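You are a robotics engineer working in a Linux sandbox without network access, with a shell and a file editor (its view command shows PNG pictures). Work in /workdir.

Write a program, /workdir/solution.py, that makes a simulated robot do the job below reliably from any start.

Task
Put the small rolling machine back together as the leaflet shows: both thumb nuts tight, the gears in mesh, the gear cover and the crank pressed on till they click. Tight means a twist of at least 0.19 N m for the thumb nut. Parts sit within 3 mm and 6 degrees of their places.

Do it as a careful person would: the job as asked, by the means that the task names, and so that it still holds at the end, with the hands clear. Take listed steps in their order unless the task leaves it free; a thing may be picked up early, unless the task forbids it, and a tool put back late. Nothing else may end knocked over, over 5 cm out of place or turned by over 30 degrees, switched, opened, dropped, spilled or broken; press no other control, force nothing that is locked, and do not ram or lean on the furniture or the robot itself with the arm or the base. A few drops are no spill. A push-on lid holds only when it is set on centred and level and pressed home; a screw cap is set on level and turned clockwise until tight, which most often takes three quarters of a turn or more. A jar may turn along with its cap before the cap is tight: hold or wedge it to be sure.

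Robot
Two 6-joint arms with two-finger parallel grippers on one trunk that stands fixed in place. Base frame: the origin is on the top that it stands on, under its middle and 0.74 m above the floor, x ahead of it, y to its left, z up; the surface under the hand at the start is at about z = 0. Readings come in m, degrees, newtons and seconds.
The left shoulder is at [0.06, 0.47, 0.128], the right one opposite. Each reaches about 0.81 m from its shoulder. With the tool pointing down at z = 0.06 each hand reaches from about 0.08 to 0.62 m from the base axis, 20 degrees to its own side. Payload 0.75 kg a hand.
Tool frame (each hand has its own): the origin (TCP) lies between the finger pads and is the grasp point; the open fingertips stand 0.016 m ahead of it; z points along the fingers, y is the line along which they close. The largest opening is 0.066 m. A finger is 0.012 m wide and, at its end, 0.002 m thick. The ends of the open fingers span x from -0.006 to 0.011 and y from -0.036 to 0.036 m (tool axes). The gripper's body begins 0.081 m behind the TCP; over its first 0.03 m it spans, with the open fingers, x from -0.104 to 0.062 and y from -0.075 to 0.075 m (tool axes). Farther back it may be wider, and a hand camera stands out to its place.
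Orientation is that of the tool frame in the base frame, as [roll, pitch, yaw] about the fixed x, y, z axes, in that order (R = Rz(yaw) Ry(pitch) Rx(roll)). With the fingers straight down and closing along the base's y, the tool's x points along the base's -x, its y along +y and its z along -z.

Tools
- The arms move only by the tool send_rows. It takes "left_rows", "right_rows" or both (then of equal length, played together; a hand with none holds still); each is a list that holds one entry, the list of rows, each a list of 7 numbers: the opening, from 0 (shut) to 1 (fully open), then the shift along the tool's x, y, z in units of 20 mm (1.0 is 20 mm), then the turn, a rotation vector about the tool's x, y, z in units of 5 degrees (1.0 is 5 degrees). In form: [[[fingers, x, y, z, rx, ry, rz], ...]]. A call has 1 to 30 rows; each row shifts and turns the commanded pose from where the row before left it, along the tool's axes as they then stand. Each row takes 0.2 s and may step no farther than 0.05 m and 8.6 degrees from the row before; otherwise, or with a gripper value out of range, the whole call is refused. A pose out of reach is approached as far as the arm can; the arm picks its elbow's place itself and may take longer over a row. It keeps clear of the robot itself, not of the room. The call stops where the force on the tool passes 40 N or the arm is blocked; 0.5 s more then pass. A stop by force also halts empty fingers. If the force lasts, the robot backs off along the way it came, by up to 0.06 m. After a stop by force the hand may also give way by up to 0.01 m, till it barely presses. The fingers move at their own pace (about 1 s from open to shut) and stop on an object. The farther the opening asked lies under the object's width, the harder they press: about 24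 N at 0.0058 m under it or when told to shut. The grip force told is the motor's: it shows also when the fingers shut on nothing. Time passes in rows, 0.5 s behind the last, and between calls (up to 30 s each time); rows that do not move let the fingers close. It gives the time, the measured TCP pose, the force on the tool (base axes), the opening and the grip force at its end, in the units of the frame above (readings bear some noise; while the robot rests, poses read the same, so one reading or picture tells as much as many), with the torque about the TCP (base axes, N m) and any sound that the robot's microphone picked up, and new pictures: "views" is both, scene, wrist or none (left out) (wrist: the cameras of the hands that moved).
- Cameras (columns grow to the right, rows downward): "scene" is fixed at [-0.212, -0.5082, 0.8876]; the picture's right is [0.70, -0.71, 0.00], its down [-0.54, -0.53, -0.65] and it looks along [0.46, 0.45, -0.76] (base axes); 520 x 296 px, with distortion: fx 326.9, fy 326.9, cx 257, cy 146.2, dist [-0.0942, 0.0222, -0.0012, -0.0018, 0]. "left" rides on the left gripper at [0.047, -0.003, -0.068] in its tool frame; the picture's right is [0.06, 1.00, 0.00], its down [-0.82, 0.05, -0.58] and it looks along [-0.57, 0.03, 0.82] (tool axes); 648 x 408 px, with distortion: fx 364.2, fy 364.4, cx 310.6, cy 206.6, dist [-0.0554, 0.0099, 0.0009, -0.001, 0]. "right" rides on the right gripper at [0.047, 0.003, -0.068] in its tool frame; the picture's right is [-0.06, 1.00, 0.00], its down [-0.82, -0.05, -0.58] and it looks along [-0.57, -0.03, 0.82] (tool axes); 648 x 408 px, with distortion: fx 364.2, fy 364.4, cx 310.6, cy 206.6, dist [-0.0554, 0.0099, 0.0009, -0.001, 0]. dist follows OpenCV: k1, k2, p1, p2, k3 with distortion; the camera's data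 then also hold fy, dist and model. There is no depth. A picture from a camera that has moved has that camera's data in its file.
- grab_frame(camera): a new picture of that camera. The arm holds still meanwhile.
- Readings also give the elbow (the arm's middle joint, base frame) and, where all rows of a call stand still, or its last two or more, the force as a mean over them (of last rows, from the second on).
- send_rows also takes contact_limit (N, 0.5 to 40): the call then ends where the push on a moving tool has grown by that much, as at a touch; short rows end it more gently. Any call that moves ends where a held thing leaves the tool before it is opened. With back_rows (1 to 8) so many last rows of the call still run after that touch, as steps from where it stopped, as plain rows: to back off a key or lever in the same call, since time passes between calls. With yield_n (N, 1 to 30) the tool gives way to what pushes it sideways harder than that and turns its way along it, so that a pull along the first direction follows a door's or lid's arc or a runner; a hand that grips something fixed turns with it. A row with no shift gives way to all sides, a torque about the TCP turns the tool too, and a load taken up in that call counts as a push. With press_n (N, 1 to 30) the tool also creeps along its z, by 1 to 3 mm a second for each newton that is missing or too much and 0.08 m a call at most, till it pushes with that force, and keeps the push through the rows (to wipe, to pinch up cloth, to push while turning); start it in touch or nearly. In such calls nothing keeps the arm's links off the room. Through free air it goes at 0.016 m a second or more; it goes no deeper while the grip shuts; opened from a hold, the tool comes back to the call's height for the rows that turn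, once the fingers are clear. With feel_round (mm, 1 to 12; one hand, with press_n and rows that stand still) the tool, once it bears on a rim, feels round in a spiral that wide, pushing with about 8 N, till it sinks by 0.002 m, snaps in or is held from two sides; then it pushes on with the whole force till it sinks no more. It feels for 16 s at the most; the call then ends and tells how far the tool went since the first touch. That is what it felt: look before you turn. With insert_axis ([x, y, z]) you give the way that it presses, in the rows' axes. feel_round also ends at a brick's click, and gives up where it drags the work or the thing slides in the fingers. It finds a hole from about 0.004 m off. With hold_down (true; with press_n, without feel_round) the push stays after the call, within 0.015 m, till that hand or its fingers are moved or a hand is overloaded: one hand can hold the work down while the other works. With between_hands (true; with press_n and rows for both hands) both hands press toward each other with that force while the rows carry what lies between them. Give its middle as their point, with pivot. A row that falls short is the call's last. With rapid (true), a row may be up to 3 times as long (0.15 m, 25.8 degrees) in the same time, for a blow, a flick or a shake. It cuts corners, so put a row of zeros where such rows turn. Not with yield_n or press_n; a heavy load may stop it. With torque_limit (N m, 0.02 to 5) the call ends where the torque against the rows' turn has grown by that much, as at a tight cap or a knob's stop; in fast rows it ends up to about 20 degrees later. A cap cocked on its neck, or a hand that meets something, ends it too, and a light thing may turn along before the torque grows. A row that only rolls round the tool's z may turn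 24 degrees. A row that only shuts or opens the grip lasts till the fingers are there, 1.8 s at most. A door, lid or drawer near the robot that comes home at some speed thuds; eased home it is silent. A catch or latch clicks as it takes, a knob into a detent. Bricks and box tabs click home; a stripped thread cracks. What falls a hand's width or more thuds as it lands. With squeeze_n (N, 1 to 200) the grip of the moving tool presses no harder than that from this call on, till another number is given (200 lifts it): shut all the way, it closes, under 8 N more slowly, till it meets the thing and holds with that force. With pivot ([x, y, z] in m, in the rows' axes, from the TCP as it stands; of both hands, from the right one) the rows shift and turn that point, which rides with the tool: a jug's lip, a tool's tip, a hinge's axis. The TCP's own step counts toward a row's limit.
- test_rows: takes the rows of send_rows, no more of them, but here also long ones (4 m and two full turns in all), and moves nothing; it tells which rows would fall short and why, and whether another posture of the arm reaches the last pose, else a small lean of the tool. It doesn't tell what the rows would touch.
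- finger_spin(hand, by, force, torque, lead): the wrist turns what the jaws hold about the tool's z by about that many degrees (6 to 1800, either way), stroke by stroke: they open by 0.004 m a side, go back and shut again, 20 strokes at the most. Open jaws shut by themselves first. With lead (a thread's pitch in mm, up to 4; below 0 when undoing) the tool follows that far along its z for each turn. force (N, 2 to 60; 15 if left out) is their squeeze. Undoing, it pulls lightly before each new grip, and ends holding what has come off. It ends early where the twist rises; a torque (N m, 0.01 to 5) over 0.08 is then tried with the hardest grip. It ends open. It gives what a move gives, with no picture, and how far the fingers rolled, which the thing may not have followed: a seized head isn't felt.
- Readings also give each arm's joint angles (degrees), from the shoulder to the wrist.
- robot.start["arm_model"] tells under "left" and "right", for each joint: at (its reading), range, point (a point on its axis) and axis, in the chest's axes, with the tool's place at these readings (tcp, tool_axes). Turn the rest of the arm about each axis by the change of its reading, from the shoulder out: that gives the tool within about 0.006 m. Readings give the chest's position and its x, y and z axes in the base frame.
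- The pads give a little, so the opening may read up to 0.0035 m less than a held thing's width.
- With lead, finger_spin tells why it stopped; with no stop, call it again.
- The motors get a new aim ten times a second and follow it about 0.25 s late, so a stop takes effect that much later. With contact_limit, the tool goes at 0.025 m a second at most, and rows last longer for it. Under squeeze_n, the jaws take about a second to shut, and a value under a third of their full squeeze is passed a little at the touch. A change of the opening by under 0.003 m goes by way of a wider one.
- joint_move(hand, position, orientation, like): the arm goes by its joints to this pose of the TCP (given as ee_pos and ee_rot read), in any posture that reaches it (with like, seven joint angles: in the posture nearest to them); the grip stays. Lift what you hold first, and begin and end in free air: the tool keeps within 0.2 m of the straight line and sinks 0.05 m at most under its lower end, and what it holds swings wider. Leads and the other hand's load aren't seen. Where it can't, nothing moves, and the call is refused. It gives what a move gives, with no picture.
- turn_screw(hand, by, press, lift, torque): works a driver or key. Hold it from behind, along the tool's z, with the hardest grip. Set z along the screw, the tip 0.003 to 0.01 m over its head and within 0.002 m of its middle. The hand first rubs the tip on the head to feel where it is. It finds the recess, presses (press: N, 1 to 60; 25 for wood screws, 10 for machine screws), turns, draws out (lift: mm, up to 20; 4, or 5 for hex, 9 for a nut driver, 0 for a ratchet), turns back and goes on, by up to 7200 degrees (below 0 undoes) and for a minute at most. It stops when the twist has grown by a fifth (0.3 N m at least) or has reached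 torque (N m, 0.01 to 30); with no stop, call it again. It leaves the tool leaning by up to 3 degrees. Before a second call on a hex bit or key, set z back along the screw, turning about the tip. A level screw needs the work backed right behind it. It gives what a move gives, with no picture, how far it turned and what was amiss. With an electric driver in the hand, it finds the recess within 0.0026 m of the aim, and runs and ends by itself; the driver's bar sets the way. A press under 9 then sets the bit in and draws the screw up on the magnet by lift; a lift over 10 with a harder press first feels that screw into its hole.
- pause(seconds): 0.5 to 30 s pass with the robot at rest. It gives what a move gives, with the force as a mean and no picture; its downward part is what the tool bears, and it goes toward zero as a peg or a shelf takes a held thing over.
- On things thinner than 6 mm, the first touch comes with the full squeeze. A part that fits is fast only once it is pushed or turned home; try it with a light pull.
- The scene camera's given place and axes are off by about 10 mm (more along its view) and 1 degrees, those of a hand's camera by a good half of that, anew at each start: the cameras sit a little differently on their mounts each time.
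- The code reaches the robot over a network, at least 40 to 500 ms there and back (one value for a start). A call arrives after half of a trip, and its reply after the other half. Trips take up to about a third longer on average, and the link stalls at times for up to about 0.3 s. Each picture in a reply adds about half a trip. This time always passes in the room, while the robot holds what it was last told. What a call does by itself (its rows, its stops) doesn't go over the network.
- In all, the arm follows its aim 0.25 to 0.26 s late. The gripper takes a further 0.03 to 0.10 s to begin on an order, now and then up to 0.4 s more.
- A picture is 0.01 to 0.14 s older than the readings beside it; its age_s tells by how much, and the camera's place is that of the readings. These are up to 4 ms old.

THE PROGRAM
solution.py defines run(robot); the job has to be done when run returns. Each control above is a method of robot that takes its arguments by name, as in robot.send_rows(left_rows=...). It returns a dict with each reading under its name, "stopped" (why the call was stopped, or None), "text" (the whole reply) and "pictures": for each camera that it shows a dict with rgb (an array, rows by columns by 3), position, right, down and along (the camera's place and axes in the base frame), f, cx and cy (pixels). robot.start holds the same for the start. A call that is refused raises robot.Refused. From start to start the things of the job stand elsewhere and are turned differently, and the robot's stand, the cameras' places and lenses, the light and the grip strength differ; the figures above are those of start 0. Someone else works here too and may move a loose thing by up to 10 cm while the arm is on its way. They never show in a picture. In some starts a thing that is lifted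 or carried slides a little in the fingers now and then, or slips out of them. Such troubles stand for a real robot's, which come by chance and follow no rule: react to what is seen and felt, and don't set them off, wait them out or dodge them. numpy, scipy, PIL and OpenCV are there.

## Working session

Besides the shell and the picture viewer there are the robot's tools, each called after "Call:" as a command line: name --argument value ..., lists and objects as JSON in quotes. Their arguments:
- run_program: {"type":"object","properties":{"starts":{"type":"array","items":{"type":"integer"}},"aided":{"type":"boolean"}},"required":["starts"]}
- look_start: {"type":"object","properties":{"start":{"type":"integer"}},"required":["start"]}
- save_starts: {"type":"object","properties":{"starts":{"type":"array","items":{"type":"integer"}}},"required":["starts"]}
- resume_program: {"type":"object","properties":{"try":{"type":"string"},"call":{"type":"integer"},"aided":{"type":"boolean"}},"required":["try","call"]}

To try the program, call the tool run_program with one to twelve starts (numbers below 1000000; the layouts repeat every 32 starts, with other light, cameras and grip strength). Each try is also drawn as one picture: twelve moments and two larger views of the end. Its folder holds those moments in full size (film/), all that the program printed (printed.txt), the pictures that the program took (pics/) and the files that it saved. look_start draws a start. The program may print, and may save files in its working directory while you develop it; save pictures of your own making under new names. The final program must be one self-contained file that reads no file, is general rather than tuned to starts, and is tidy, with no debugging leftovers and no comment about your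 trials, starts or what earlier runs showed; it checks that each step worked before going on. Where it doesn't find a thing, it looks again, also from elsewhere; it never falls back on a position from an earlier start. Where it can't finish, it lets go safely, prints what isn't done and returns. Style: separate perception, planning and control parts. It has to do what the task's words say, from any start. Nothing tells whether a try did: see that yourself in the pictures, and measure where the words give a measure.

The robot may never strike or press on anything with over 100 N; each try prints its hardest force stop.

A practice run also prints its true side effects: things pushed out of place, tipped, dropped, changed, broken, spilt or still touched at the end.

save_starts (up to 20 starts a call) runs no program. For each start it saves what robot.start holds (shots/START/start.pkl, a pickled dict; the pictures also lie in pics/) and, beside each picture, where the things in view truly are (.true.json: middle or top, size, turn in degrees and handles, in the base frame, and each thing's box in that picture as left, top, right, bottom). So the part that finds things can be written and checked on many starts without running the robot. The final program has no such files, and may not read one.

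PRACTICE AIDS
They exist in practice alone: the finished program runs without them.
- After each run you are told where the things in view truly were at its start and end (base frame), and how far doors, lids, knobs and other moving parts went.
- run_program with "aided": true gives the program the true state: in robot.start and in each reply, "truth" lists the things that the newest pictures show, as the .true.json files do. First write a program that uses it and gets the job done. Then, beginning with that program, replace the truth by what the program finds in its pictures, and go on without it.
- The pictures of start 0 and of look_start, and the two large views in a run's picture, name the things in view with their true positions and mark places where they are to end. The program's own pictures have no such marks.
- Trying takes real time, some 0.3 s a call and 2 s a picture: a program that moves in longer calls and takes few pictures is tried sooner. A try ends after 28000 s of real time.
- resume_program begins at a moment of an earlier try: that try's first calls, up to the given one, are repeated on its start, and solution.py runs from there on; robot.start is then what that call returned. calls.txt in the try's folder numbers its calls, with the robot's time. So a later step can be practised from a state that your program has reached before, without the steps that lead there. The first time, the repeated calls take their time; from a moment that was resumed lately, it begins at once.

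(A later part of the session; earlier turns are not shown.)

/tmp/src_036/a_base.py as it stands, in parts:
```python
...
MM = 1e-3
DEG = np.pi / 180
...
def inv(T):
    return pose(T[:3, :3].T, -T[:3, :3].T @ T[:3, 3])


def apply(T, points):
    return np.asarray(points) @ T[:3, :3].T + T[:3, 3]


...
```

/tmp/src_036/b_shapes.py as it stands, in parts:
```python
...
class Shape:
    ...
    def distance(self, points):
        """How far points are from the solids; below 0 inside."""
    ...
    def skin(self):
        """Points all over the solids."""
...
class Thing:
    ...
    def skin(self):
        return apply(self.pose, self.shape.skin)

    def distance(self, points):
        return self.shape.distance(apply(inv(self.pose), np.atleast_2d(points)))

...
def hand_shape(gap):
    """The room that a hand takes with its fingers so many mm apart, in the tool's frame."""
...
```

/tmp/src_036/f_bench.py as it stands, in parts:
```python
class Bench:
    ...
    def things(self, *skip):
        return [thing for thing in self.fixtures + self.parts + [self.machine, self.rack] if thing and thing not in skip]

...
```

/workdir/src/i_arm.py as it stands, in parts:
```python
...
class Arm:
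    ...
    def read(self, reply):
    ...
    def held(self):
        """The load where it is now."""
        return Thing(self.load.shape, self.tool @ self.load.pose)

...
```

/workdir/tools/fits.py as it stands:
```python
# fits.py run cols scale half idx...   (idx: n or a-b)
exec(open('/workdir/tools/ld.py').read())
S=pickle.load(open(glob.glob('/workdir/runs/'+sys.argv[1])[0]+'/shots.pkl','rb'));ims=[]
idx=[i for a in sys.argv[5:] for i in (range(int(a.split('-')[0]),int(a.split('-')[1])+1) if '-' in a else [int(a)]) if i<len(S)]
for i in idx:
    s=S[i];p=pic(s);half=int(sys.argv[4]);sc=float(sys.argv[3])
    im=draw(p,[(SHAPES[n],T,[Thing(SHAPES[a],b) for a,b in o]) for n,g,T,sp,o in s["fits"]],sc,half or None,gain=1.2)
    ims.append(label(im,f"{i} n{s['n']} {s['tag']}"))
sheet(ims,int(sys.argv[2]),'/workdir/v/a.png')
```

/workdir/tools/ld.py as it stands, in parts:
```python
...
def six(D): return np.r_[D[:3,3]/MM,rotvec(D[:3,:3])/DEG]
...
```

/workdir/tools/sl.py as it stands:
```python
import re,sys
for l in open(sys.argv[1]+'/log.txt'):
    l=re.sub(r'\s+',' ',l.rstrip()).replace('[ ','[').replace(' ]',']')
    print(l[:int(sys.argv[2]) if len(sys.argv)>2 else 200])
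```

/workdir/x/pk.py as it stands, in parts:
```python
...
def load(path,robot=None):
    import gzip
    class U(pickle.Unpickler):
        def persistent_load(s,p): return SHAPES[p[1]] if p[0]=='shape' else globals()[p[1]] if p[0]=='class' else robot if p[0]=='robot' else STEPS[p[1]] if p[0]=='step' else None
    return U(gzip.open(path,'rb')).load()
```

Call:
run_program --starts '[0,1,2,3,4,5,6,7,8,9,10,11]' --aided true

```text
start 0: the program did not end by itself; ended at 102 s after 55 calls; force stops 0; side effects: none; picture: runs/037_start0/film.png
truly, at the start (base frame, m): end housing middle [0.145, 0.175, 0.078], turned 84.0 degrees; long roller middle [0.32, 0.36, 0.093], turned -96.0 degrees; short roller middle [0.314, 0.301, 0.085], turned -96.0 degrees; side plate middle [0.29, -0.109, 0.015], turned -80.0 degrees; blue wiper middle [0.25, 0.367, 0.066], turned -96.0 degrees; spacer tube middle [0.308, 0.241, 0.075], turned -96.0 degrees; nylon bush middle [0.212, 0.051, 0.007], turned -7.0 degrees; brass gear middle [0.234, 0.14, 0.005], turned -57.0 degrees; blue wiper middle [0.244, 0.307, 0.066], turned -96.0 degrees; spacer tube middle [0.238, 0.248, 0.075], turned -96.0 degrees; nylon bush middle [0.132, -0.183, 0.007], turned 45.0 degrees; brass gear middle [0.404, 0.074, 0.005], turned 48.0 degrees; thumb nut middle [0.283, 0.043, 0.009], turned -78.0 degrees; thumb nut middle [0.364, 0.006, 0.009], turned -44.0 degrees; gear cover middle [0.096, -0.286, 0.013], turned -27.0 degrees; crank middle [0.407, 0.241, 0.018], turned -120.0 degrees
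truly, at the end (base frame, m): end housing middle [0.145, 0.175, 0.078], turned 84.0 degrees; long roller middle [0.32, 0.36, 0.093], turned -96.0 degrees; short roller middle [0.314, 0.301, 0.085], turned -96.0 degrees; side plate middle [0.29, -0.109, 0.015], turned -80.0 degrees; blue wiper middle [0.25, 0.367, 0.066], turned -96.0 degrees; spacer tube middle [0.308, 0.241, 0.075], turned -96.0 degrees; nylon bush middle [0.212, 0.051, 0.007], turned -7.0 degrees; brass gear middle [0.234, 0.14, 0.005], turned -57.0 degrees; blue wiper middle [0.244, 0.307, 0.066], turned -96.0 degrees; spacer tube middle [0.238, 0.248, 0.075], turned -96.0 degrees; nylon bush middle [0.132, -0.183, 0.007], turned 45.0 degrees; brass gear middle [0.404, 0.074, 0.005], turned 48.0 degrees; thumb nut middle [0.283, 0.043, 0.009], turned -78.0 degrees; thumb nut middle [0.364, 0.006, 0.009], turned -44.0 degrees; gear cover middle [0.096, -0.286, 0.013], turned -27.0 degrees; crank middle [0.407, 0.241, 0.018], turned -120.0 degrees

start 1: the program ran to its end; ended at 1550 s after 749 calls; force stops 0; side effects: none; picture: runs/037_start1/film.png
truly, at the start (base frame, m): end housing middle [0.266, 0.06, 0.078], turned -100.0 degrees; long roller middle [0.276, 0.415, 0.093], turned -71.0 degrees; short roller middle [0.296, 0.358, 0.085], turned -71.0 degrees; side plate middle [0.318, -0.108, 0.015], turned -107.0 degrees; blue wiper middle [0.21, 0.392, 0.066], turned -71.0 degrees; spacer tube middle [0.315, 0.301, 0.075], turned -71.0 degrees; nylon bush middle [0.217, -0.067, 0.007], turned 115.0 degrees; brass gear middle [0.324, 0.184, 0.005], turned -103.0 degrees; blue wiper middle [0.229, 0.336, 0.066], turned -71.0 degrees; spacer tube middle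 [0.249, 0.279, 0.075], turned -71.0 degrees; nylon bush middle [0.156, 0.069, 0.007], turned -66.0 degrees; brass gear middle [0.405, 0.031, 0.005], turned 25.0 degrees; thumb nut middle [0.254, -0.319, 0.009], turned -103.0 degrees; thumb nut middle [0.274, 0.181, 0.009], turned 83.0 degrees; gear cover middle [0.312, -0.245, 0.013], turned -74.0 degrees; crank middle [0.401, 0.221, 0.018], turned 95.0 degrees
truly, at the end (base frame, m): end housing middle [0.264, 0.062, 0.078], turned -101.0 degrees; long roller middle [0.261, 0.05, 0.099], turned -116.0 degrees; short roller middle [0.266, 0.075, 0.091], turned -146.0 degrees; side plate middle [0.263, 0.063, 0.139], turned -101.0 degrees; blue wiper middle [0.269, 0.094, 0.074], turned 79.0 degrees; blue wiper middle [0.257, 0.031, 0.074], turned -101.0 degrees; spacer tube middle [0.253, 0.01, 0.081], turned 47.0 degrees; thumb nut middle [0.254, 0.009, 0.15], turned -107.0 degrees; thumb nut middle [0.273, 0.115, 0.15], turned -97.0 degrees; gear cover middle [0.263, 0.063, 0.155], turned -101.0 degrees; crank middle [0.254, 0.018, 0.187], turned -101.0 degrees; clear barrel middle [0.29, -0.51, 0.056], turned -90.0 degrees; knurled head middle [0.28, -0.43, 0.011], turned -90.0 degrees; pine parts block middle [0.259, 0.349, 0.02], turned -71.0 degrees; teal end cap middle [0.27, -0.365, 0.008], turned 90.0 degrees; white piston middle [0.19, -0.39, 0.008], turned -90.0 degrees

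start 2: the program ran to its end; ended at 474 s after 213 calls; force stops 0; side effects: none; picture: runs/037_start2/film.png
truly, at the start (base frame, m): end housing middle [0.201, 0.124, 0.078], turned -76.0 degrees; long roller middle [0.244, 0.393, 0.093], turned -101.0 degrees; short roller middle [0.232, 0.334, 0.085], turned -101.0 degrees; side plate middle [0.295, -0.035, 0.015], turned -64.0 degrees; blue wiper middle [0.175, 0.406, 0.066], turned -101.0 degrees; spacer tube middle [0.221, 0.275, 0.075], turned -101.0 degrees; nylon bush middle [0.112, 0.203, 0.007], turned 27.0 degrees; blue wiper middle [0.164, 0.348, 0.066], turned -101.0 degrees; spacer tube middle [0.152, 0.289, 0.075], turned -101.0 degrees; nylon bush middle [0.361, 0.118, 0.007], turned 30.0 degrees; brass gear middle [0.295, 0.089, 0.005], turned 68.0 degrees; thumb nut middle [0.447, -0.123, 0.009], turned 163.0 degrees; thumb nut middle [0.304, -0.206, 0.009], turned -78.0 degrees; gear cover middle [0.093, -0.082, 0.013], turned -85.0 degrees; crank middle [0.217, 0.501, 0.018], turned -154.0 degrees; clear barrel middle [0.24, -0.51, 0.056], turned -90.0 degrees
truly, at the end (base frame, m): end housing middle [0.201, 0.124, 0.078], turned -76.0 degrees; long roller middle [0.205, 0.111, 0.099], turned 165.0 degrees; short roller middle [0.197, 0.136, 0.091], turned -151.0 degrees; side plate middle [0.295, -0.035, 0.015], turned -64.0 degrees; blue wiper middle [0.209, 0.093, 0.074], turned 104.0 degrees; spacer tube middle [0.22, 0.276, 0.075], turned -101.0 degrees; nylon bush middle [0.112, 0.203, 0.007], turned 27.0 degrees; blue wiper middle [0.176, 0.406, 0.023], turned 145.0 degrees; spacer tube middle [0.151, 0.289, 0.075], turned -101.0 degrees; brass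 gear middle [0.295, 0.089, 0.005], turned 68.0 degrees; thumb nut middle [0.447, -0.123, 0.009], turned 163.0 degrees; thumb nut middle [0.304, -0.206, 0.009], turned -78.0 degrees; gear cover middle [0.093, -0.082, 0.013], turned -85.0 degrees; crank middle [0.217, 0.501, 0.018], turned -154.0 degrees; clear barrel middle [0.24, -0.51, 0.056], turned -90.0 degrees; knurled head middle [0.23, -0.43, 0.011], turned -90.0 degrees

start 3: the program ran to its end; ended at 1405 s after 714 calls; force stops 0; side effects: none; picture: runs/037_start3/film.png
truly, at the start (base frame, m): end housing middle [0.109, 0.181, 0.078], turned -26.0 degrees; long roller middle [0.274, 0.41, 0.093], turned -99.0 degrees; short roller middle [0.265, 0.35, 0.085], turned -99.0 degrees; side plate middle [0.389, -0.097, 0.015], turned -100.0 degrees; blue wiper middle [0.205, 0.421, 0.066], turned -99.0 degrees; spacer tube middle [0.255, 0.291, 0.075], turned -99.0 degrees; nylon bush middle [0.212, 0.209, 0.007], turned 42.0 degrees; brass gear middle [0.126, -0.062, 0.005], turned -22.0 degrees; blue wiper middle [0.196, 0.361, 0.066], turned -99.0 degrees; spacer tube middle [0.186, 0.302, 0.075], turned -99.0 degrees; nylon bush middle [0.415, 0.06, 0.007], turned -10.0 degrees; brass gear middle [0.302, -0.088, 0.005], turned -103.0 degrees; thumb nut middle [0.361, 0.125, 0.009], turned -131.0 degrees; thumb nut middle [0.16, 0.003, 0.009], turned 96.0 degrees; gear cover middle [0.207, 0.061, 0.013], turned 173.0 degrees; crank middle [0.331, 0.037, 0.018], turned 56.0 degrees
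truly, at the end (base frame, m): end housing middle [0.115, 0.186, 0.078], turned -21.0 degrees; long roller middle [0.127, 0.182, 0.099], turned -82.0 degrees; short roller middle [0.103, 0.191, 0.091], turned -81.0 degrees; side plate middle [0.114, 0.187, 0.139], turned 159.0 degrees; blue wiper middle [0.144, 0.175, 0.074], turned 159.0 degrees; spacer tube middle [0.165, 0.167, 0.081], turned 98.0 degrees; blue wiper middle [0.085, 0.198, 0.074], turned 159.0 degrees; brass gear middle [0.103, 0.191, 0.155], turned -41.0 degrees; thumb nut middle [0.165, 0.167, 0.15], turned -177.0 degrees; thumb nut middle [0.064, 0.206, 0.15], turned 51.0 degrees; gear cover middle [0.114, 0.187, 0.155], turned 159.0 degrees; crank middle [0.158, 0.171, 0.187], turned -20.0 degrees; clear barrel middle [0.29, -0.51, 0.056], turned -90.0 degrees; knurled head middle [0.28, -0.43, 0.011], turned -90.0 degrees; teal end cap middle [0.27, -0.365, 0.008], turned 90.0 degrees; pine parts block middle [0.226, 0.358, 0.02], turned -99.0 degrees

start 4: the program did not end by itself; ended at 144 s after 62 calls; force stops 0; side effects: none; picture: runs/037_start4/film.png
truly, at the start (base frame, m): end housing middle [0.235, 0.121, 0.078], turned 15.0 degrees; long roller middle [0.411, 0.357, 0.093], turned -97.0 degrees; short roller middle [0.403, 0.297, 0.085], turned -97.0 degrees; side plate middle [0.367, -0.053, 0.015], turned -90.0 degrees; blue wiper middle [0.341, 0.366, 0.066], turned -97.0 degrees; spacer tube middle [0.395, 0.238, 0.075], turned -97.0 degrees; blue wiper middle [0.334, 0.306, 0.066], turned -97.0 degrees; spacer tube middle [0.326, 0.247, 0.075], turned -97.0 degrees; brass gear middle [0.236, -0.02, 0.005], turned -22.0 degrees; thumb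 nut middle [0.123, -0.302, 0.009], turned -95.0 degrees; thumb nut middle [0.417, -0.278, 0.009], turned 151.0 degrees; gear cover middle [0.272, -0.104, 0.013], turned 145.0 degrees; crank middle [0.395, 0.078, 0.018], turned 45.0 degrees; pine rest middle [0.367, -0.053, 0.006], turned -90.0 degrees; rolling machine leaflet middle [0.567, 0.108, 0.133], turned -91.0 degrees; pine parts block middle [0.368, 0.302, 0.02], turned -97.0 degrees
truly, at the end (base frame, m): end housing middle [0.235, 0.121, 0.078], turned 15.0 degrees; long roller middle [0.411, 0.357, 0.093], turned -97.0 degrees; short roller middle [0.403, 0.297, 0.085], turned -97.0 degrees; side plate middle [0.367, -0.053, 0.015], turned -90.0 degrees; blue wiper middle [0.341, 0.366, 0.066], turned -97.0 degrees; spacer tube middle [0.395, 0.238, 0.075], turned -97.0 degrees; nylon bush middle [0.218, 0.328, 0.007], turned -42.0 degrees; brass gear middle [0.297, -0.235, 0.005], turned -161.0 degrees; blue wiper middle [0.334, 0.306, 0.066], turned -97.0 degrees; spacer tube middle [0.326, 0.247, 0.075], turned -97.0 degrees; brass gear middle [0.236, -0.02, 0.005], turned -22.0 degrees; thumb nut middle [0.123, -0.302, 0.009], turned -95.0 degrees; thumb nut middle [0.417, -0.278, 0.009], turned 151.0 degrees; gear cover middle [0.272, -0.104, 0.013], turned 145.0 degrees; crank middle [0.395, 0.078, 0.018], turned 45.0 degrees; clear barrel middle [0.29, -0.51, 0.056], turned -90.0 degrees

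start 5: the program ran to its end; ended at 1808 s after 813 calls; force stops 0; side effects: none; picture: runs/037_start5/film.png
truly, at the start (base frame, m): end housing middle [0.185, 0.114, 0.078], turned -74.0 degrees; long roller middle [0.309, 0.5, 0.093], turned -90.0 degrees; short roller middle [0.309, 0.44, 0.085], turned -90.0 degrees; side plate middle [0.31, 0.008, 0.015], turned -89.0 degrees; blue wiper middle [0.239, 0.503, 0.066], turned -90.0 degrees; spacer tube middle [0.309, 0.38, 0.075], turned -90.0 degrees; nylon bush middle [0.106, 0.117, 0.007], turned 108.0 degrees; brass gear middle [0.384, 0.02, 0.005], turned 84.0 degrees; blue wiper middle [0.239, 0.441, 0.066], turned -90.0 degrees; spacer tube middle [0.239, 0.38, 0.075], turned -90.0 degrees; nylon bush middle [0.292, 0.187, 0.007], turned -14.0 degrees; brass gear middle [0.2, 0.272, 0.005], turned 134.0 degrees; thumb nut middle [0.008, 0.184, 0.009], turned -47.0 degrees; thumb nut middle [0.292, 0.278, 0.009], turned -39.0 degrees; gear cover middle [0.162, -0.198, 0.013], turned 5.0 degrees; crank middle [0.348, 0.166, 0.018], turned 97.0 degrees
truly, at the end (base frame, m): end housing middle [0.185, 0.116, 0.078], turned -75.0 degrees; long roller middle [0.188, 0.103, 0.099], turned 136.0 degrees; short roller middle [0.182, 0.129, 0.091], turned -165.0 degrees; side plate middle [0.185, 0.115, 0.139], turned -75.0 degrees; blue wiper middle [0.193, 0.085, 0.074], turned 105.0 degrees; spacer tube middle [0.171, 0.168, 0.081], turned -149.0 degrees; nylon bush middle [0.182, 0.129, 0.143], turned 32.0 degrees; brass gear middle [0.426, -0.09, 0.005], turned 92.0 degrees; blue wiper middle [0.176, 0.147, 0.074], turned -75.0 degrees; spacer tube middle [0.199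, 0.064, 0.081], turned -138.0 degrees; brass gear middle [0.188, 0.103, 0.155], turned 69.0 degrees; thumb nut middle [0.199, 0.064, 0.15], turned -88.0 degrees; thumb nut middle [0.171, 0.168, 0.15], turned -121.0 degrees; gear cover middle [0.162, -0.198, 0.013], turned 5.0 degrees; crank middle [0.348, 0.166, 0.018], turned 97.0 degrees; clear barrel middle [0.24, -0.41, 0.056], turned -90.0 degrees

start 6: the program ran to its end; ended at 1516 s after 634 calls; force stops 0; side effects: none; picture: runs/037_start6/film.png
truly, at the start (base frame, m): end housing middle [0.295, 0.129, 0.078], turned 84.0 degrees; long roller middle [0.365, 0.406, 0.093], turned -82.0 degrees; short roller middle [0.374, 0.347, 0.085], turned -82.0 degrees; side plate middle [0.382, -0.12, 0.015], turned -88.0 degrees; blue wiper middle [0.296, 0.396, 0.066], turned -82.0 degrees; spacer tube middle [0.383, 0.287, 0.075], turned -82.0 degrees; nylon bush middle [0.369, 0.044, 0.007], turned 142.0 degrees; brass gear middle [0.375, 0.101, 0.005], turned -143.0 degrees; blue wiper middle [0.305, 0.336, 0.066], turned -82.0 degrees; spacer tube middle [0.314, 0.277, 0.075], turned -82.0 degrees; nylon bush middle [0.176, 0.27, 0.007], turned 29.0 degrees; brass gear middle [0.178, 0.059, 0.005], turned -123.0 degrees; thumb nut middle [0.188, -0.042, 0.009], turned -150.0 degrees; thumb nut middle [0.168, -0.247, 0.009], turned 73.0 degrees; gear cover middle [0.258, -0.199, 0.013], turned 160.0 degrees; crank middle [0.109, 0.196, 0.018], turned 102.0 degrees
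truly, at the end (base frame, m): end housing middle [0.294, 0.13, 0.078], turned 83.0 degrees; long roller middle [0.295, 0.142, 0.099], turned -111.0 degrees; short roller middle [0.292, 0.117, 0.091], turned 20.0 degrees; side plate middle [0.294, 0.13, 0.139], turned -97.0 degrees; blue wiper middle [0.29, 0.098, 0.074], turned 83.0 degrees; spacer tube middle [0.287, 0.076, 0.081], turned 41.0 degrees; nylon bush middle [0.292, 0.117, 0.143], turned -133.0 degrees; brass gear middle [0.375, 0.101, 0.005], turned -143.0 degrees; blue wiper middle [0.298, 0.162, 0.074], turned -97.0 degrees; spacer tube middle [0.301, 0.183, 0.081], turned -140.0 degrees; nylon bush middle [0.295, 0.143, 0.143], turned 5.0 degrees; brass gear middle [0.295, 0.142, 0.155], turned -98.0 degrees; thumb nut middle [0.301, 0.183, 0.15], turned -162.0 degrees; thumb nut middle [0.287, 0.076, 0.15], turned 86.0 degrees; gear cover middle [0.258, -0.199, 0.013], turned 160.0 degrees; crank middle [0.109, 0.196, 0.018], turned 102.0 degrees

start 7: the program ran to its end; ended at 640 s after 341 calls; force stops 0; side effects: none; picture: runs/037_start7/film.png
truly, at the start (base frame, m): end housing middle [0.282, 0.131, 0.078], turned -104.0 degrees; long roller middle [0.286, 0.366, 0.093], turned -119.0 degrees; short roller middle [0.257, 0.314, 0.085], turned -119.0 degrees; side plate middle [0.269, -0.068, 0.015], turned -104.0 degrees; blue wiper middle [0.225, 0.4, 0.066], turned -119.0 degrees; spacer tube middle [0.227, 0.261, 0.075], turned -119.0 degrees; nylon bush middle [0.39, 0.153, 0.007], turned -5.0 degrees; brass gear middle [0.16, 0.151, 0.005], turned -144.0 degrees; blue wiper middle [0.196, 0.348, 0.066], turned -119.0 degrees; spacer tube middle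 [0.166, 0.296, 0.075], turned -119.0 degrees; nylon bush middle [0.247, 0.031, 0.007], turned -13.0 degrees; brass gear middle [0.066, 0.145, 0.005], turned 7.0 degrees; thumb nut middle [0.199, 0.085, 0.009], turned -14.0 degrees; thumb nut middle [0.234, -0.237, 0.009], turned 95.0 degrees; gear cover middle [0.114, -0.244, 0.013], turned 95.0 degrees; crank middle [0.424, 0.352, 0.018], turned -32.0 degrees
truly, at the end (base frame, m): end housing middle [0.282, 0.131, 0.078], turned -104.0 degrees; long roller middle [0.279, 0.118, 0.099], turned -104.0 degrees; short roller middle [0.285, 0.143, 0.091], turned 179.0 degrees; side plate middle [0.282, 0.131, 0.139], turned -104.0 degrees; blue wiper middle [0.274, 0.1, 0.074], turned 76.0 degrees; spacer tube middle [0.269, 0.079, 0.081], turned 13.0 degrees; nylon bush middle [0.39, 0.153, 0.007], turned -5.0 degrees; brass gear middle [0.16, 0.151, 0.005], turned -144.0 degrees; blue wiper middle [0.29, 0.162, 0.074], turned 76.0 degrees; spacer tube middle [0.295, 0.184, 0.081], turned -1.0 degrees; nylon bush middle [0.279, 0.118, 0.143], turned -13.0 degrees; brass gear middle [0.066, 0.145, 0.005], turned 7.0 degrees; thumb nut middle [0.199, 0.085, 0.009], turned -14.0 degrees; thumb nut middle [0.234, -0.237, 0.009], turned 95.0 degrees; gear cover middle [0.114, -0.244, 0.013], turned 95.0 degrees; crank middle [0.424, 0.352, 0.018], turned -32.0 degrees

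start 8: the simulator could not run this start; take another

start 9: the program ran to its end; ended at 537 s after 231 calls; force stops 0; side effects: none; picture: runs/037_start9/film.png
truly, at the start (base frame, m): end housing middle [0.088, 0.144, 0.078], turned -91.0 degrees; long roller middle [0.297, 0.351, 0.093], turned -99.0 degrees; short roller middle [0.288, 0.292, 0.085], turned -99.0 degrees; side plate middle [0.363, -0.108, 0.015], turned -102.0 degrees; blue wiper middle [0.228, 0.362, 0.066], turned -99.0 degrees; spacer tube middle [0.279, 0.233, 0.075], turned -99.0 degrees; brass gear middle [0.081, -0.087, 0.005], turned -137.0 degrees; blue wiper middle [0.219, 0.303, 0.066], turned -99.0 degrees; spacer tube middle [0.209, 0.243, 0.075], turned -99.0 degrees; nylon bush middle [0.294, 0.139, 0.007], turned 48.0 degrees; brass gear middle [0.396, 0.175, 0.005], turned 95.0 degrees; thumb nut middle [0.335, 0.065, 0.009], turned 97.0 degrees; thumb nut middle [0.211, 0.168, 0.009], turned 163.0 degrees; gear cover middle [0.225, -0.238, 0.013], turned 95.0 degrees; crank middle [0.357, 0.282, 0.018], turned 88.0 degrees; pine rest middle [0.363, -0.108, 0.006], turned -102.0 degrees
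truly, at the end (base frame, m): end housing middle [0.156, 0.228, 0.078], turned 17.0 degrees; long roller middle [0.168, 0.232, 0.099], turned 3.0 degrees; short roller middle [0.143, 0.224, 0.091], turned -43.0 degrees; side plate middle [0.363, -0.108, 0.015], turned -102.0 degrees; blue wiper middle [0.122, 0.218, 0.074], turned -163.0 degrees; spacer tube middle [0.288, 0.322, 0.075], turned -102.0 degrees; brass gear middle [0.081, -0.087, 0.005], turned -137.0 degrees; blue wiper middle [0.185, 0.237, 0.074], turned -163.0 degrees; spacer tube middle [0.207, 0.244, 0.081], turned -75.0 degrees; nylon bush middle [0.294, 0.139, 0.007], turned 48.0 degrees; thumb nut middle [0.335, 0.065, 0.009], turned 97.0 degrees; thumb nut middle [0.233, 0.291, 0.009], turned 115.0 degrees; gear cover middle [0.225, -0.238, 0.013], turned 95.0 degrees; crank middle [0.357, 0.282, 0.018], turned 88.0 degrees; clear barrel middle [0.29, -0.51, 0.056], turned -90.0 degrees; knurled head middle [0.28, -0.43, 0.011], turned -90.0 degrees

start 10: the simulator could not run this start; take another

start 11: the program did not end by itself; ended at 128 s after 58 calls; force stops 0; side effects: none; picture: runs/037_start11/film.png
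truly, at the start (base frame, m): end housing middle [0.389, 0.188, 0.078], turned -155.0 degrees; long roller middle [0.378, 0.443, 0.093], turned -69.0 degrees; short roller middle [0.399, 0.387, 0.085], turned -69.0 degrees; side plate middle [0.385, 0.001, 0.015], turned -86.0 degrees; blue wiper middle [0.313, 0.418, 0.066], turned -69.0 degrees; spacer tube middle [0.421, 0.331, 0.075], turned -69.0 degrees; nylon bush middle [0.193, 0.225, 0.007], turned 128.0 degrees; brass gear middle [0.513, -0.112, 0.005], turned -50.0 degrees; blue wiper middle [0.334, 0.362, 0.066], turned -69.0 degrees; spacer tube middle [0.355, 0.306, 0.075], turned -69.0 degrees; nylon bush middle [0.112, 0.026, 0.007], turned -137.0 degrees; brass gear middle [0.468, 0.058, 0.005], turned -172.0 degrees; thumb nut middle [0.288, -0.002, 0.009], turned 117.0 degrees; thumb nut middle [0.28, -0.236, 0.009], turned -158.0 degrees; gear cover middle [0.219, -0.088, 0.013], turned 151.0 degrees; crank middle [0.255, 0.066, 0.018], turned -39.0 degrees
truly, at the end (base frame, m): end housing middle [0.389, 0.188, 0.078], turned -155.0 degrees; long roller middle [0.378, 0.443, 0.093], turned -69.0 degrees; short roller middle [0.399, 0.387, 0.085], turned -69.0 degrees; side plate middle [0.385, 0.001, 0.015], turned -86.0 degrees; blue wiper middle [0.313, 0.418, 0.066], turned -69.0 degrees; spacer tube middle [0.421, 0.331, 0.075], turned -69.0 degrees; nylon bush middle [0.193, 0.225, 0.007], turned 128.0 degrees; brass gear middle [0.513, -0.112, 0.005], turned -50.0 degrees; blue wiper middle [0.334, 0.362, 0.066], turned -69.0 degrees; spacer tube middle [0.355, 0.306, 0.075], turned -69.0 degrees; nylon bush middle [0.112, 0.026, 0.007], turned -137.0 degrees; brass gear middle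 [0.468, 0.058, 0.005], turned -172.0 degrees; thumb nut middle [0.288, -0.002, 0.009], turned 117.0 degrees; thumb nut middle [0.28, -0.236, 0.009], turned -158.0 degrees; gear cover middle [0.219, -0.088, 0.013], turned 151.0 degrees; crank middle [0.255, 0.066, 0.018], turned -39.0 degrees
```

```bash
cd /workdir; free -m; python tools/sm.py 037; for s in 0 4 11; do tail -n 3 runs/037_start$s/printed.txt; tail -n 2 runs/037_start$s/log.txt; done; cat /sys/fs/cgroup/memory.max /sys/fs/cgroup/memory.peak /sys/fs/cgroup/memory.events 2>/dev/null; df -h /workdir | tail -1
```

```text
               total        used        free      shared  buff/cache   available
Mem:            3984         357        3521          13         329        3627
Swap:              0           0           0
037_start0 
037_start1 |0 L |1 L |2 L12 |3 L12 p26:3 |4 L12 |5 L |6 R-12 p140:3 |7 L12 |8 L24 |9 R chk(0.82,-1.6) s9 |10 L24 chk(0.83,-2.1) s9 |11 L |12 L24 |13 R-12 |14 L => done 749 clock 1550 wall 2176 cpu 102
037_start10 
037_start11 
037_start2 |0 L12 |1 L12 |2 L12 chk(0.59,-0.1) |3 L36 p26:8 => failed at 3 Trouble('a pose is out of reach') @ joints_for:1560 < move:1567 < approach:2054 < look_again:2066 < pass_gate:2089 < run:2034 < set_in:2231 < do:2214 < assemble:2203 < run:2198 < run:2362 213 clock 474 wall 984 cpu 64
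037_start3 |0 L |1 L12 |2 L-12 |3 L24 chk(0.93,1.6) |4 L |5 L36 |6 R L24 p140:2 |7 L12 p142:2 |8 L36 |9 L chk(0.92,-1.9) s8 |10 L chk(0.92,-2.3) s8 |11 L |12 L-12 L-12 |13 L24 |14 L => done 714 clock 1405 wall 2038 cpu 100
037_start4 
037_start5 |0 L |1 L |2 L chk(0.56,1.8) |3 L |4 L |5 L |6 L p140:10 |7 L12 p142:5 |8 L36 |9 L chk(0.80,-2.2) s9 |10 L chk(0.84,-2.9) s9 |11 L |12 L12 #stop@660 DROPPED@660 FOUND@668 L-36 L-36 L-36 L-36 L-36 L-36 L-36 L-36 => failed at 12 Trouble('the brass gear could not be picked up') @ fetch:1860 < set_in:2230 < do:2214 < assemble:2203 < run:2198 < run:2362 813 clock 1808 wall 2324 cpu 102
037_start6 |0 L |1 L |2 L chk(0.57,-0.1) |3 L |4 L |5 L |6 L36 p140:5 |7 L12 |8 R36 L12 |9 L s8 |10 R L s8 |11 L |12 => failed at 12 Trouble('no arm can bring the brass gear to its place') @ fetch:1854 < set_in:2230 < do:2214 < assemble:2203 < run:2198 < run:2362 634 clock 1515 wall 2098 cpu 107
037_start7 |0 L |1 L12 |2 L12 p26:2 chk(0.73,1.5) |3 L24 |4 L |5 L24 |6 L |7 L36 |8 => failed at 8 Trouble('no arm can bring the nylon bush to its place') @ fetch:1854 < set_in:2230 < do:2214 < assemble:2203 < run:2198 < run:2362 341 clock 640 wall 1165 cpu 95
037_start8 
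037_start9 |0 L |1 L |2 L-12 |3 L24 |4 L12 => failed at 4 Trouble('the spacer tube is stuck on its way down') @ descend:2080 < press_home:2103 < run:2035 < set_in:2231 < do:2214 < assemble:2203 < run:2198 < run:2362 231 clock 537 wall 1017 cpu 82
51 sweep left 0.189
53 sweep left 0.070
58 sweep right 0.027
60 sweep right 0.032
55 sweep left 0.148
57 sweep left 0.072
/dev/vda        252G  3.0G   79G   4% /
```

```bash
cd /workdir; python tools/sl.py runs/037_start5 190 | awk '/step 12 /,/END/' | head -36; python tools/sl.py runs/037_start9 150 | awk '/step 4 /,/END/' | head -30
```

```text
648 STATE step 12 brass gear clock 1477 wall 2091 cpu 90
648 plans brass gear ['1.2', '4.4']
651 loc 120 sees brass gear 1.0 105 [-0.6 -3.7 -1.9 0.1 0.1 0.2]
654 loc 121 sees brass gear 0.82 105 [-1.2 1.4 1. 0. 0. -0.4]
657 pick left brass gear tilt 12 [-0.19 0.17 0.06 0.01 -0.23 0.17] open 0.028 23.0 [-0.1 -0.1 4.3]
659 trk 122 see_load brass gear 0.59 96 [-0.3 0.3 -1.1 -0. -0.6 0.2]
659 inspection [0. 0. 0.] doubt 0.08 n 252 cost 0.31
660 # send_rows stopped in row 10 (left hand): the held thing left the tool; the commanded pose is now the measured one
660 DROPPED brass gear [407.76 -74.13 188.16]
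666 sweep left 0.505
668 sweep left 0.335
668 FOUND brass gear [428.88 -91.96 -0.2 0.03 -0. 20.35]
668 plans brass gear ['3.2', '4.1', '3.8']
671 loc 127 sees brass gear 1.0 105 [-0.6 -1.7 -2.2 0.1 -0. 0.2]
674 loc 128 sees brass gear 0.91 105 [1.5 0. 2.5 -0.2 0. -0.1]
684 pick left brass gear tilt -36 [-8.23 -3.71 -5.28 0.91 -1.01 -0.43] open 0.0408 0.1 [0.1 0.1 0.8]
686 plans brass gear ['3.3', '4.1', '3.8']
689 loc 129 sees brass gear 1.0 105 [-1.9 0.1 -2.6 0.1 0. -0.]
692 loc 130 sees brass gear 0.9 105 [1.8 -0.3 2.3 -0.1 0. -0.]
702 pick left brass gear tilt -36 [-5.68 -3.76 -3.89 0.84 -0.81 -0.44] open 0.0408 0.0 [-0.8 2.4 -1.]
704 plans brass gear ['3.3', '4.1', '3.8']
707 loc 131 sees brass gear 1.0 105 [-1.4 0.9 -1.3 0. 0. 0.1]
710 loc 132 sees brass gear 0.95 105 [1.1 -0.5 1.5 -0.2 -0.1 -0.]
720 pick left brass gear tilt -36 [-3.73 -1.45 -2.33 0.26 -0.49 -0.33] open 0.0408 0.0 [0.7 -2.1 0.3]
722 plans brass gear ['3.2', '4.1', '3.8']
725 loc 133 sees brass gear 1.0 105 [-2.2 -0.7 -4.4 0.1 -0. 0.]
728 loc 134 sees brass gear 0.91 105 [3.1 0.1 3.9 -0.1 0.1 -0.1]
738 pick left brass gear tilt -36 [-5.6 -1.6 -4.49 0.32 -0.49 -0.49] open 0.0408 0.1 [-2.4 4.6 0.1]
740 plans brass gear ['3.3', '4.1', '3.8']
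743 loc 135 sees brass gear 1.0 105 [-2.3 0.2 -2.2 0.1 0. 0.1]
746 loc 136 sees brass gear 0.95 105 [1.9 -0.2 2.4 -0.1 -0. -0.1]
756 pick left brass gear tilt -36 [-6.28 -3.43 -4.57 0.71 -0.65 -0.67] open 0.0408 0.0 [0. -0.3 0.2]
758 plans brass gear ['3.3', '4.1', '3.8']
761 loc 137 sees brass gear 1.0 105 [-2. 0.2 -2.4 0.1 0. -0.1]
764 loc 138 sees brass gear 0.92 105 [2. 0.2 2.3 -0.2 -0. 0.2]
774 pick left brass gear tilt -36 [-7.41 -3.35 -5.72 0.9 -0.59 -0.54] open 0.0408 0.0 [-0.8 3.2 0.]
193 STATE step 4 spacer tube clock 467 wall 933 cpu 80
193 plans spacer tube ['1.0', '7.0']
193 plans spacer tube ['1.0', '6.4']
196 loc 55 sees spacer tube 0.92 122 [-3.5 0.4 0.8 0.2 0.2 -0.]
199 loc 56 sees spacer tube 0.81 122 [-0.5 0.1 0.5 0. 0.1 -0.]
202 pick left spacer tube tilt 12 [-0.01 0.26 1.56 -0.1 0.13 -0.05] open 0.0118 33.3 [-0.1 -0.4 5.1]
204 trk 57 see_load spacer tube 0.89 85 [0.6 0.1 0.1 -0.1 -0.3 0.]
204 inspection [-0. 30. -0.] doubt 0.29 n 119 cost 1.96
206 trk 58 see_load spacer tube 0.88 85 [-0.1 0. -0.1 0. 0.1 -0.]
206 trk 58 see_machine machine4 0.85 118 [0.1 0.5 -0.5 0.1 -0.1 -0.3]
211 hover [0.43 0.58 160.05 0.33 -0.11 -0.14] [0.1 -2.3 1.7]
212 PECK 156 0 [1.1 0.53 151.18 0.04 -0.12 0.02] [-0.1 -3.9 0.5]
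213 on [0.35 0.34 149.47 -0.03 -0.05 0.04] [-0.1 -3.4 1.2]
214 hover [0.23 0.01 143.14 -0.05 0.08 0.1] [0.4 -2.6 0.]
215 PECK 140 0 [0.64 0.2 136.45 -0.1 0. -0.09] [1.2 -2.8 0.8]
216 on [0.54 -0.01 133.26 -0.03 -0.07 -0.13] [0.5 -4.1 1.9]
221 RESULT failed at 4 Trouble('the spacer tube is stuck on its way down') @ descend:2080 < press_home:2103 < run:2035 < set_in:2231 < do:2214 < assem
221 STATE failed clock 518 wall 989 cpu 81
223 trk 59 see_load spacer tube 0.77 81 [-0.5 -1.1 0.8 -0.7 0.4 -0.]
231 END clock 537 wall 1017 cpu 82
```

```bash
cd /workdir; python tools/sl.py runs/037_start2 130 | awk '/step 3 /,/END/' | grep -v hover| head -40; python tools/sl.py runs/037_start3 130 | awk '/step 12 /,/step 13/' | head -30
```

```text
149 STATE step 3 blue wiper clock 351 wall 839 cpu 62
149 plans blue wiper ['1.8', 'inf']
152 loc 47 sees blue wiper 0.97 106 [-0.2 -0.5 1.2 0.5 -0.1 1.4]
155 loc 48 sees blue wiper 0.82 82 [-1.1 -0.4 0.7 0.1 0.3 -0.6]
158 pick left blue wiper tilt 36 [-0.6 0.41 0.67 -0.03 0.03 0.] open 0.019 20.3 [-0.9 1. 3.1]
160 trk 49 see_load blue wiper 0.94 73 [-0.3 0.2 0.9 0.1 0. -0.1]
160 inspection [-0.24 -29.74 55.] doubt 0.33 n 106 cost 3.18
162 trk 50 see_load blue wiper 0.82 73 [-0.3 -0. 0.2 0. 0.2 -0.]
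162 trk 50 see_machine machine3 0.86 115 [-0.5 0.6 -0.6 0.1 0.5 0.4]
166 PECK 26 0 [0.03 0.08 27.65 0.03 -0.08 -0.05] [-1.2 1.3 8.7]
170 PECK 26 1 [-1.32 0.79 27.72 0.1 0.32 -0.07] [0.3 -2.1 12.7]
174 PECK 26 2 [-0.41 0.1 27.93 0.11 0.17 0.91] [-0.3 0.2 11.]
179 PECK 26 3 [1.66 -0.21 26.45 0.02 -0.23 -0.93] [0. -1.2 10.9]
183 trk 51 see_load blue wiper 0.84 73 [-0.1 -0.1 0.4 -0. 0. -0.1]
183 trk 51 see_machine machine3 0.83 104 [-0.7 -0.2 -0.6 0. 0.4 -0.]
188 PECK 26 4 [0.43 -0.06 26.63 -0. 0.09 -0.] [-0.7 0.6 8.6]
194 PECK 26 5 [0.04 0.66 28.45 0.16 0.29 0.1] [-0.2 -0.8 14.1]
197 PECK 26 6 [0.59 -1.02 26.19 -0.16 0.09 -0.01] [-0.7 -1.3 12.6]
200 PECK 26 7 [0.67 0.26 26.36 -0.08 0.02 1.13] [0.4 -0.4 9.7]
204 trk 52 see_load blue wiper 0.84 73 [-1.1 -0.5 0.8 -0.2 0.6 -0.]
204 trk 52 see_machine machine3 0.82 102 [-0.2 0.1 -0.6 0. 0.5 0.]
204 RESULT failed at 3 Trouble('a pose is out of reach') @ joints_for:1560 < move:1567 < approach:2054 < look_again:2066 < pass_ga
204 STATE failed clock 451 wall 960 cpu 63
207 trk 53 see_load blue wiper 0.96 73 [-0.1 -0.1 -0.2 -0. 0. -0.]
213 END clock 474 wall 984 cpu 64
604 STATE step 12 brass gear clock 1228 wall 1854 cpu 94
604 plans brass gear ['1.3', 'inf']
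607 loc 113 sees brass gear 1.0 105 [1.2 -1.6 -2.4 0.2 0. -1.5]
610 loc 114 sees brass gear 0.82 105 [0.1 -1.2 -0.6 0.2 -0.1 0.2]
619 pick left brass gear tilt -12 [1.22 -4.76 -1.84 0.04 0.3 0.61] open 0.0407 0.0 [-2.1 5.3 0.1]
621 plans brass gear ['1.3', 'inf']
624 loc 115 sees brass gear 1.0 105 [-0.1 1. -0.1 0.1 0. -0.1]
627 loc 116 sees brass gear 0.82 105 [0.2 -0.9 0.1 0.2 -0. 0.2]
633 pick left brass gear tilt -12 [0.73 -2.81 0.64 0.08 0.21 0.13] open 0.0277 33.2 [-1.4 5.1 0.9]
635 trk 117 see_load brass gear 0.79 93 [-0.4 0.1 1.3 0.3 0.2 0.3]
635 inspection [0. 0. 0.] doubt 0.13 n 210 cost 0.65
637 trk 118 see_load brass gear 0.74 92 [-0.4 1.8 2. -0.5 -0.2 0.3]
637 trk 118 see_machine machine12 0.85 196 [-1. -0.6 0.1 -0.2 0.3 0.1]
640 hover [-0.12 0. 168.56 0.11 -0.23 -0.14] [-0.1 -0.2 0.9]
641 PECK 167 0 [0.72 0.43 162.54 0.03 -0.02 0.15] [0.7 -3.4 0.]
642 on [0.27 0.72 158.71 0.11 0.1 0.08] [-0.1 -1. 1.]
644 hover [0.24 0.58 162.8 -0.05 0.26 0.09] [1.3 -0.1 -0.8]
645 PECK 160 0 [0.03 0.06 156.54 0.05 -0.03 -0.02] [0.7 0.3 0.6]
646 on [0.45 0.49 153.38 -0.08 -0.02 0.53] [0.1 -0.7 0.8]
647 seat 3 [0.27 0.2 149.25 -0.24 0.22 0.13] [-1. 1.3 11.8]
653 trk 119 see_machine machine12 0.85 441 [0.2 0. -0.3 0.1 0. 0.1]
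653 loc 119 check brass gear 0.92 70 [-0.9 0.5 -1.2 0. -1.1 -0.9]
653 CHECK brass gear 0.92 [-0.85 0.51 -1.24 0.02 -1.11 -0.93] turn 87.8
653 STATE step 13 gear cover clock 1304 wall 1929 cpu 96
```

```bash
cd /workdir; ls runs/037_start9 runs/037_start9/film | head -40; python - <<'E'
import pickle,numpy as np
d=pickle.load(open('/workdir/shots/0/start.pkl','rb'))
m=d['arm_model']['left'];print({k:(np.round(v,3).tolist() if k in('range','at') else None) for k,v in m.items()})
E
```

```text
runs/037_start9:
calls.txt
film
film.png
log.txt
pics
printed.txt
shots.pkl
solution.py
state_108.gz
state_133.gz
state_164.gz
state_193.gz
state_221.gz
state_77.gz

runs/037_start9/film:
00_0s.png
01_22s.png
02_48s.png
03_63s.png
04_91s.png
05_117s.png
06_177s.png
07_247s.png
08_311s.png
09_365s.png
10_452s.png
11_537s.png
{'at': [8.58, -11.65, 0.0, 96.06, -0.1, 96.73, 8.53], 'range': [[-175.0, 175.0], [-104.0, 70.0], [0.0, 0.0], [2.0, 178.0], [-175.0, 175.0], [-105.0, 126.0], [-175.0, 175.0]], 'point': None, 'axis': None, 'slides': None, 'tcp': None, 'tool_axes': None}
```

View /workdir/runs/037_start9/film.png

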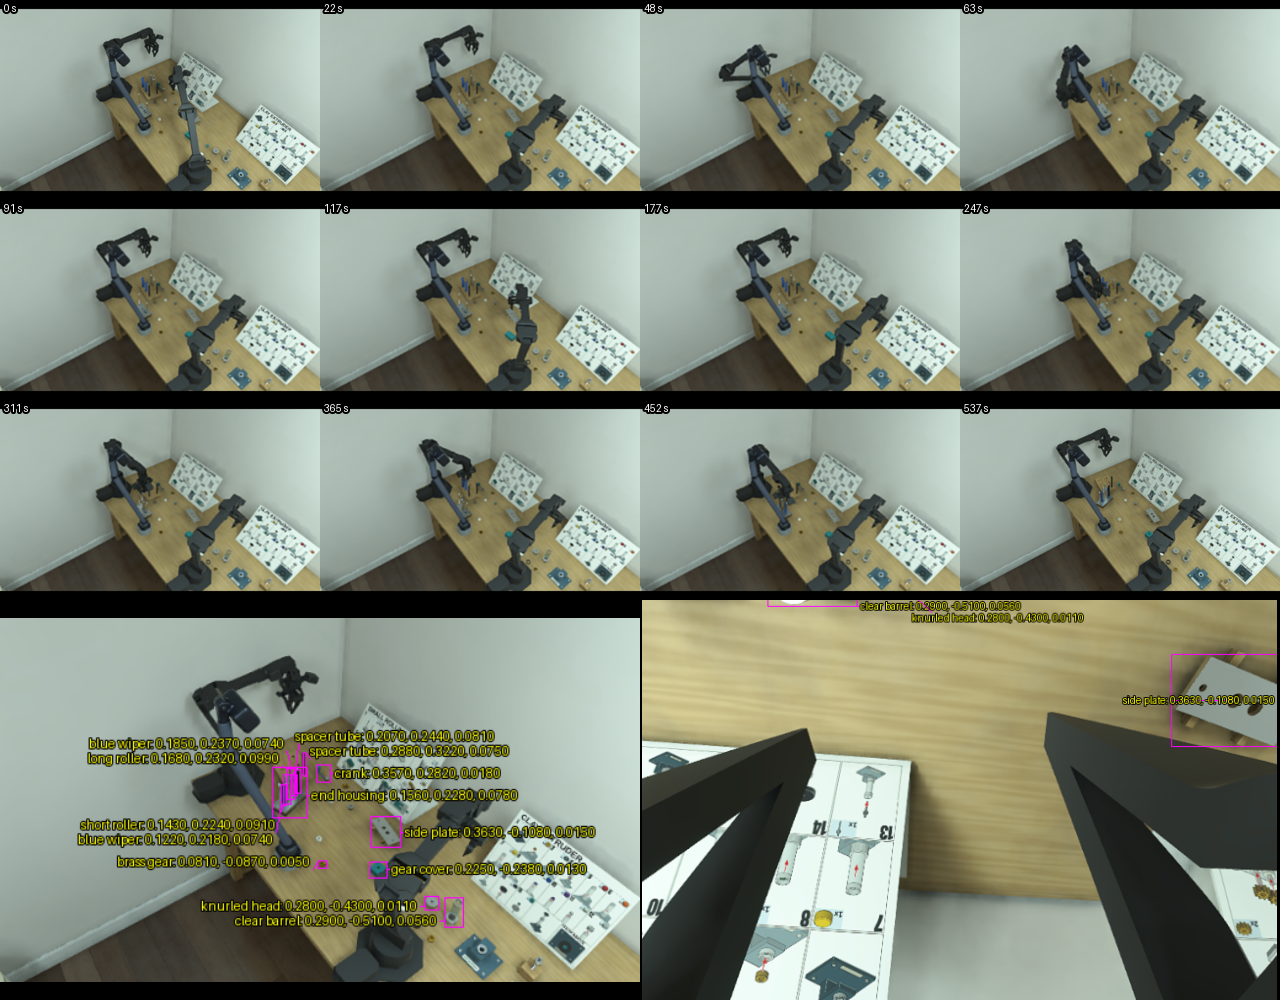

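```bash
cd /workdir; sed -n '214,224p' runs/037_start9/calls.txt | cut -c1-220; cat > /tmp/a.py <<'E'
exec(open('/workdir/tools/ld.py').read())
job,n,truth=load('runs/037_start9/state_221.gz');a=job.crew.left;b=job.bench
print('q',a.q/DEG,'lead',(a.aim-a.q)/DEG,'drift',a.drift/DEG,'F',a.force,a.torque);print(six(a.tool),six(inv(b.machine.pose)@a.held.pose))
H=Thing(hand_shape(12),a.tool)
for t in b.things(): 
    d=H.distance(t.skin)
    if d.min()<.03: print(t.shape.name,d.min()/MM,apply(inv(a.tool),t.skin[d.argmin()])/MM,t.skin[d.argmin()]/MM)
job,n,truth=load(sorted(glob.glob('runs/037_start5/state_8*.gz'))[-1]);a=job.crew.left;b=job.bench
print('q',a.q/DEG,'lead',(a.aim-a.q)/DEG,'drift',a.drift/DEG,'F',a.force,a.torque);print(six(a.tool))
E
python /tmp/a.py; sed -n '675,686p' runs/037_start5/calls.txt | cut -c1-200
```

```text
214 504.0 s send_rows
215 505.8 s send_rows
216 507.3 s send_rows
217 509.4 s send_rows
218 511.6 s send_rows
219 513.7 s send_rows
220 515.9 s send_rows
221 518.0 s send_rows
222 520.9 s send_rows
223 522.0 s send_rows
224 523.8 s send_rows
q [84.48 15.14 87.13 -2.7  92.47  6.85] lead [-0.09  0.11  0.8   0.14 -0.94 -0.2 ] drift [-0.05 -0.45  0.72  0.03 -0.54 -0.07] F [-0.3 -0.6 16.1] [ 0.37 -0.01  0.02]
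[  94.63   82.13  146.77 -105.7  -134.5   -10.68] [ 55.85   0.6   45.92   0.45  -0.75 -29.95]
mast 18.283395070259488 [ -41.28  -96.28 -105.94] [ 15.    -0.   242.22]
machine 3.0773130147757985 [ 0.44 -2.92 15.13] [ 91.07  84.72 132.  ]
q [ 94.11 -16.49 109.97 -26.91  78.95   7.43] lead [ 0.75 -0.62 -0.34 -0.61  0.25  0.67] drift [ 0.2   0.2  -0.17 -0.21  0.28  0.13] F [ 0.  -2.8  1. ] [ 0.05  0.02 -0.04]
[123.2  164.63 235.57 107.49 111.76  12.02]
675 1537.6 s send_rows
676 1539.0 s send_rows
677 1540.4 s send_rows
678 1542.2 s send_rows
679 1543.5 s send_rows
680 1544.9 s send_rows
681 1546.3 s send_rows
682 1547.7 s send_rows
683 1549.1 s send_rows
684 1550.6 s send_rows
685 1552.0 s send_rows
686 1553.7 s send_rows
```

```bash
cd /workdir; cat > /tmp/a.py <<'E'
exec(open('/workdir/tools/ld.py').read())
job,n,truth=load('runs/037_start9/state_221.gz');a=job.crew.left;b=job.bench
H=Thing(hand_shape(12),a.tool)
for nm,p in dict(shaft=(13,0,183),short=(-13,0,167),wip=(34,10,134),wip2=(34,-10,134),barrel=(25,0,135)).items():
    P=apply(b.machine.pose,np.array(p)*MM);print(nm,apply(inv(a.tool),P)/MM,H.distance(P)/MM)
print(six(a.load.pose))
E
python /tmp/a.py; ls runs/037_start9/pics | tail -4; python tools/fits.py 037_start9 2 1.4 0 58 59
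```

```text
shaft [ 48.42  10.82 -26.86] [12.44]
short [69.9  17.51 -6.22] [42.2]
wip [16.38 14.83 16.72] [8.24]
wip2 [21.48 -4.48 17.67] [12.19]
barrel [27.65  7.51 17.93] [18.14]
[-19.18  -0.28  99.38 -64.53 155.71  -6.58]
245_left.json
245_left.png
263_left.json
263_left.png
```

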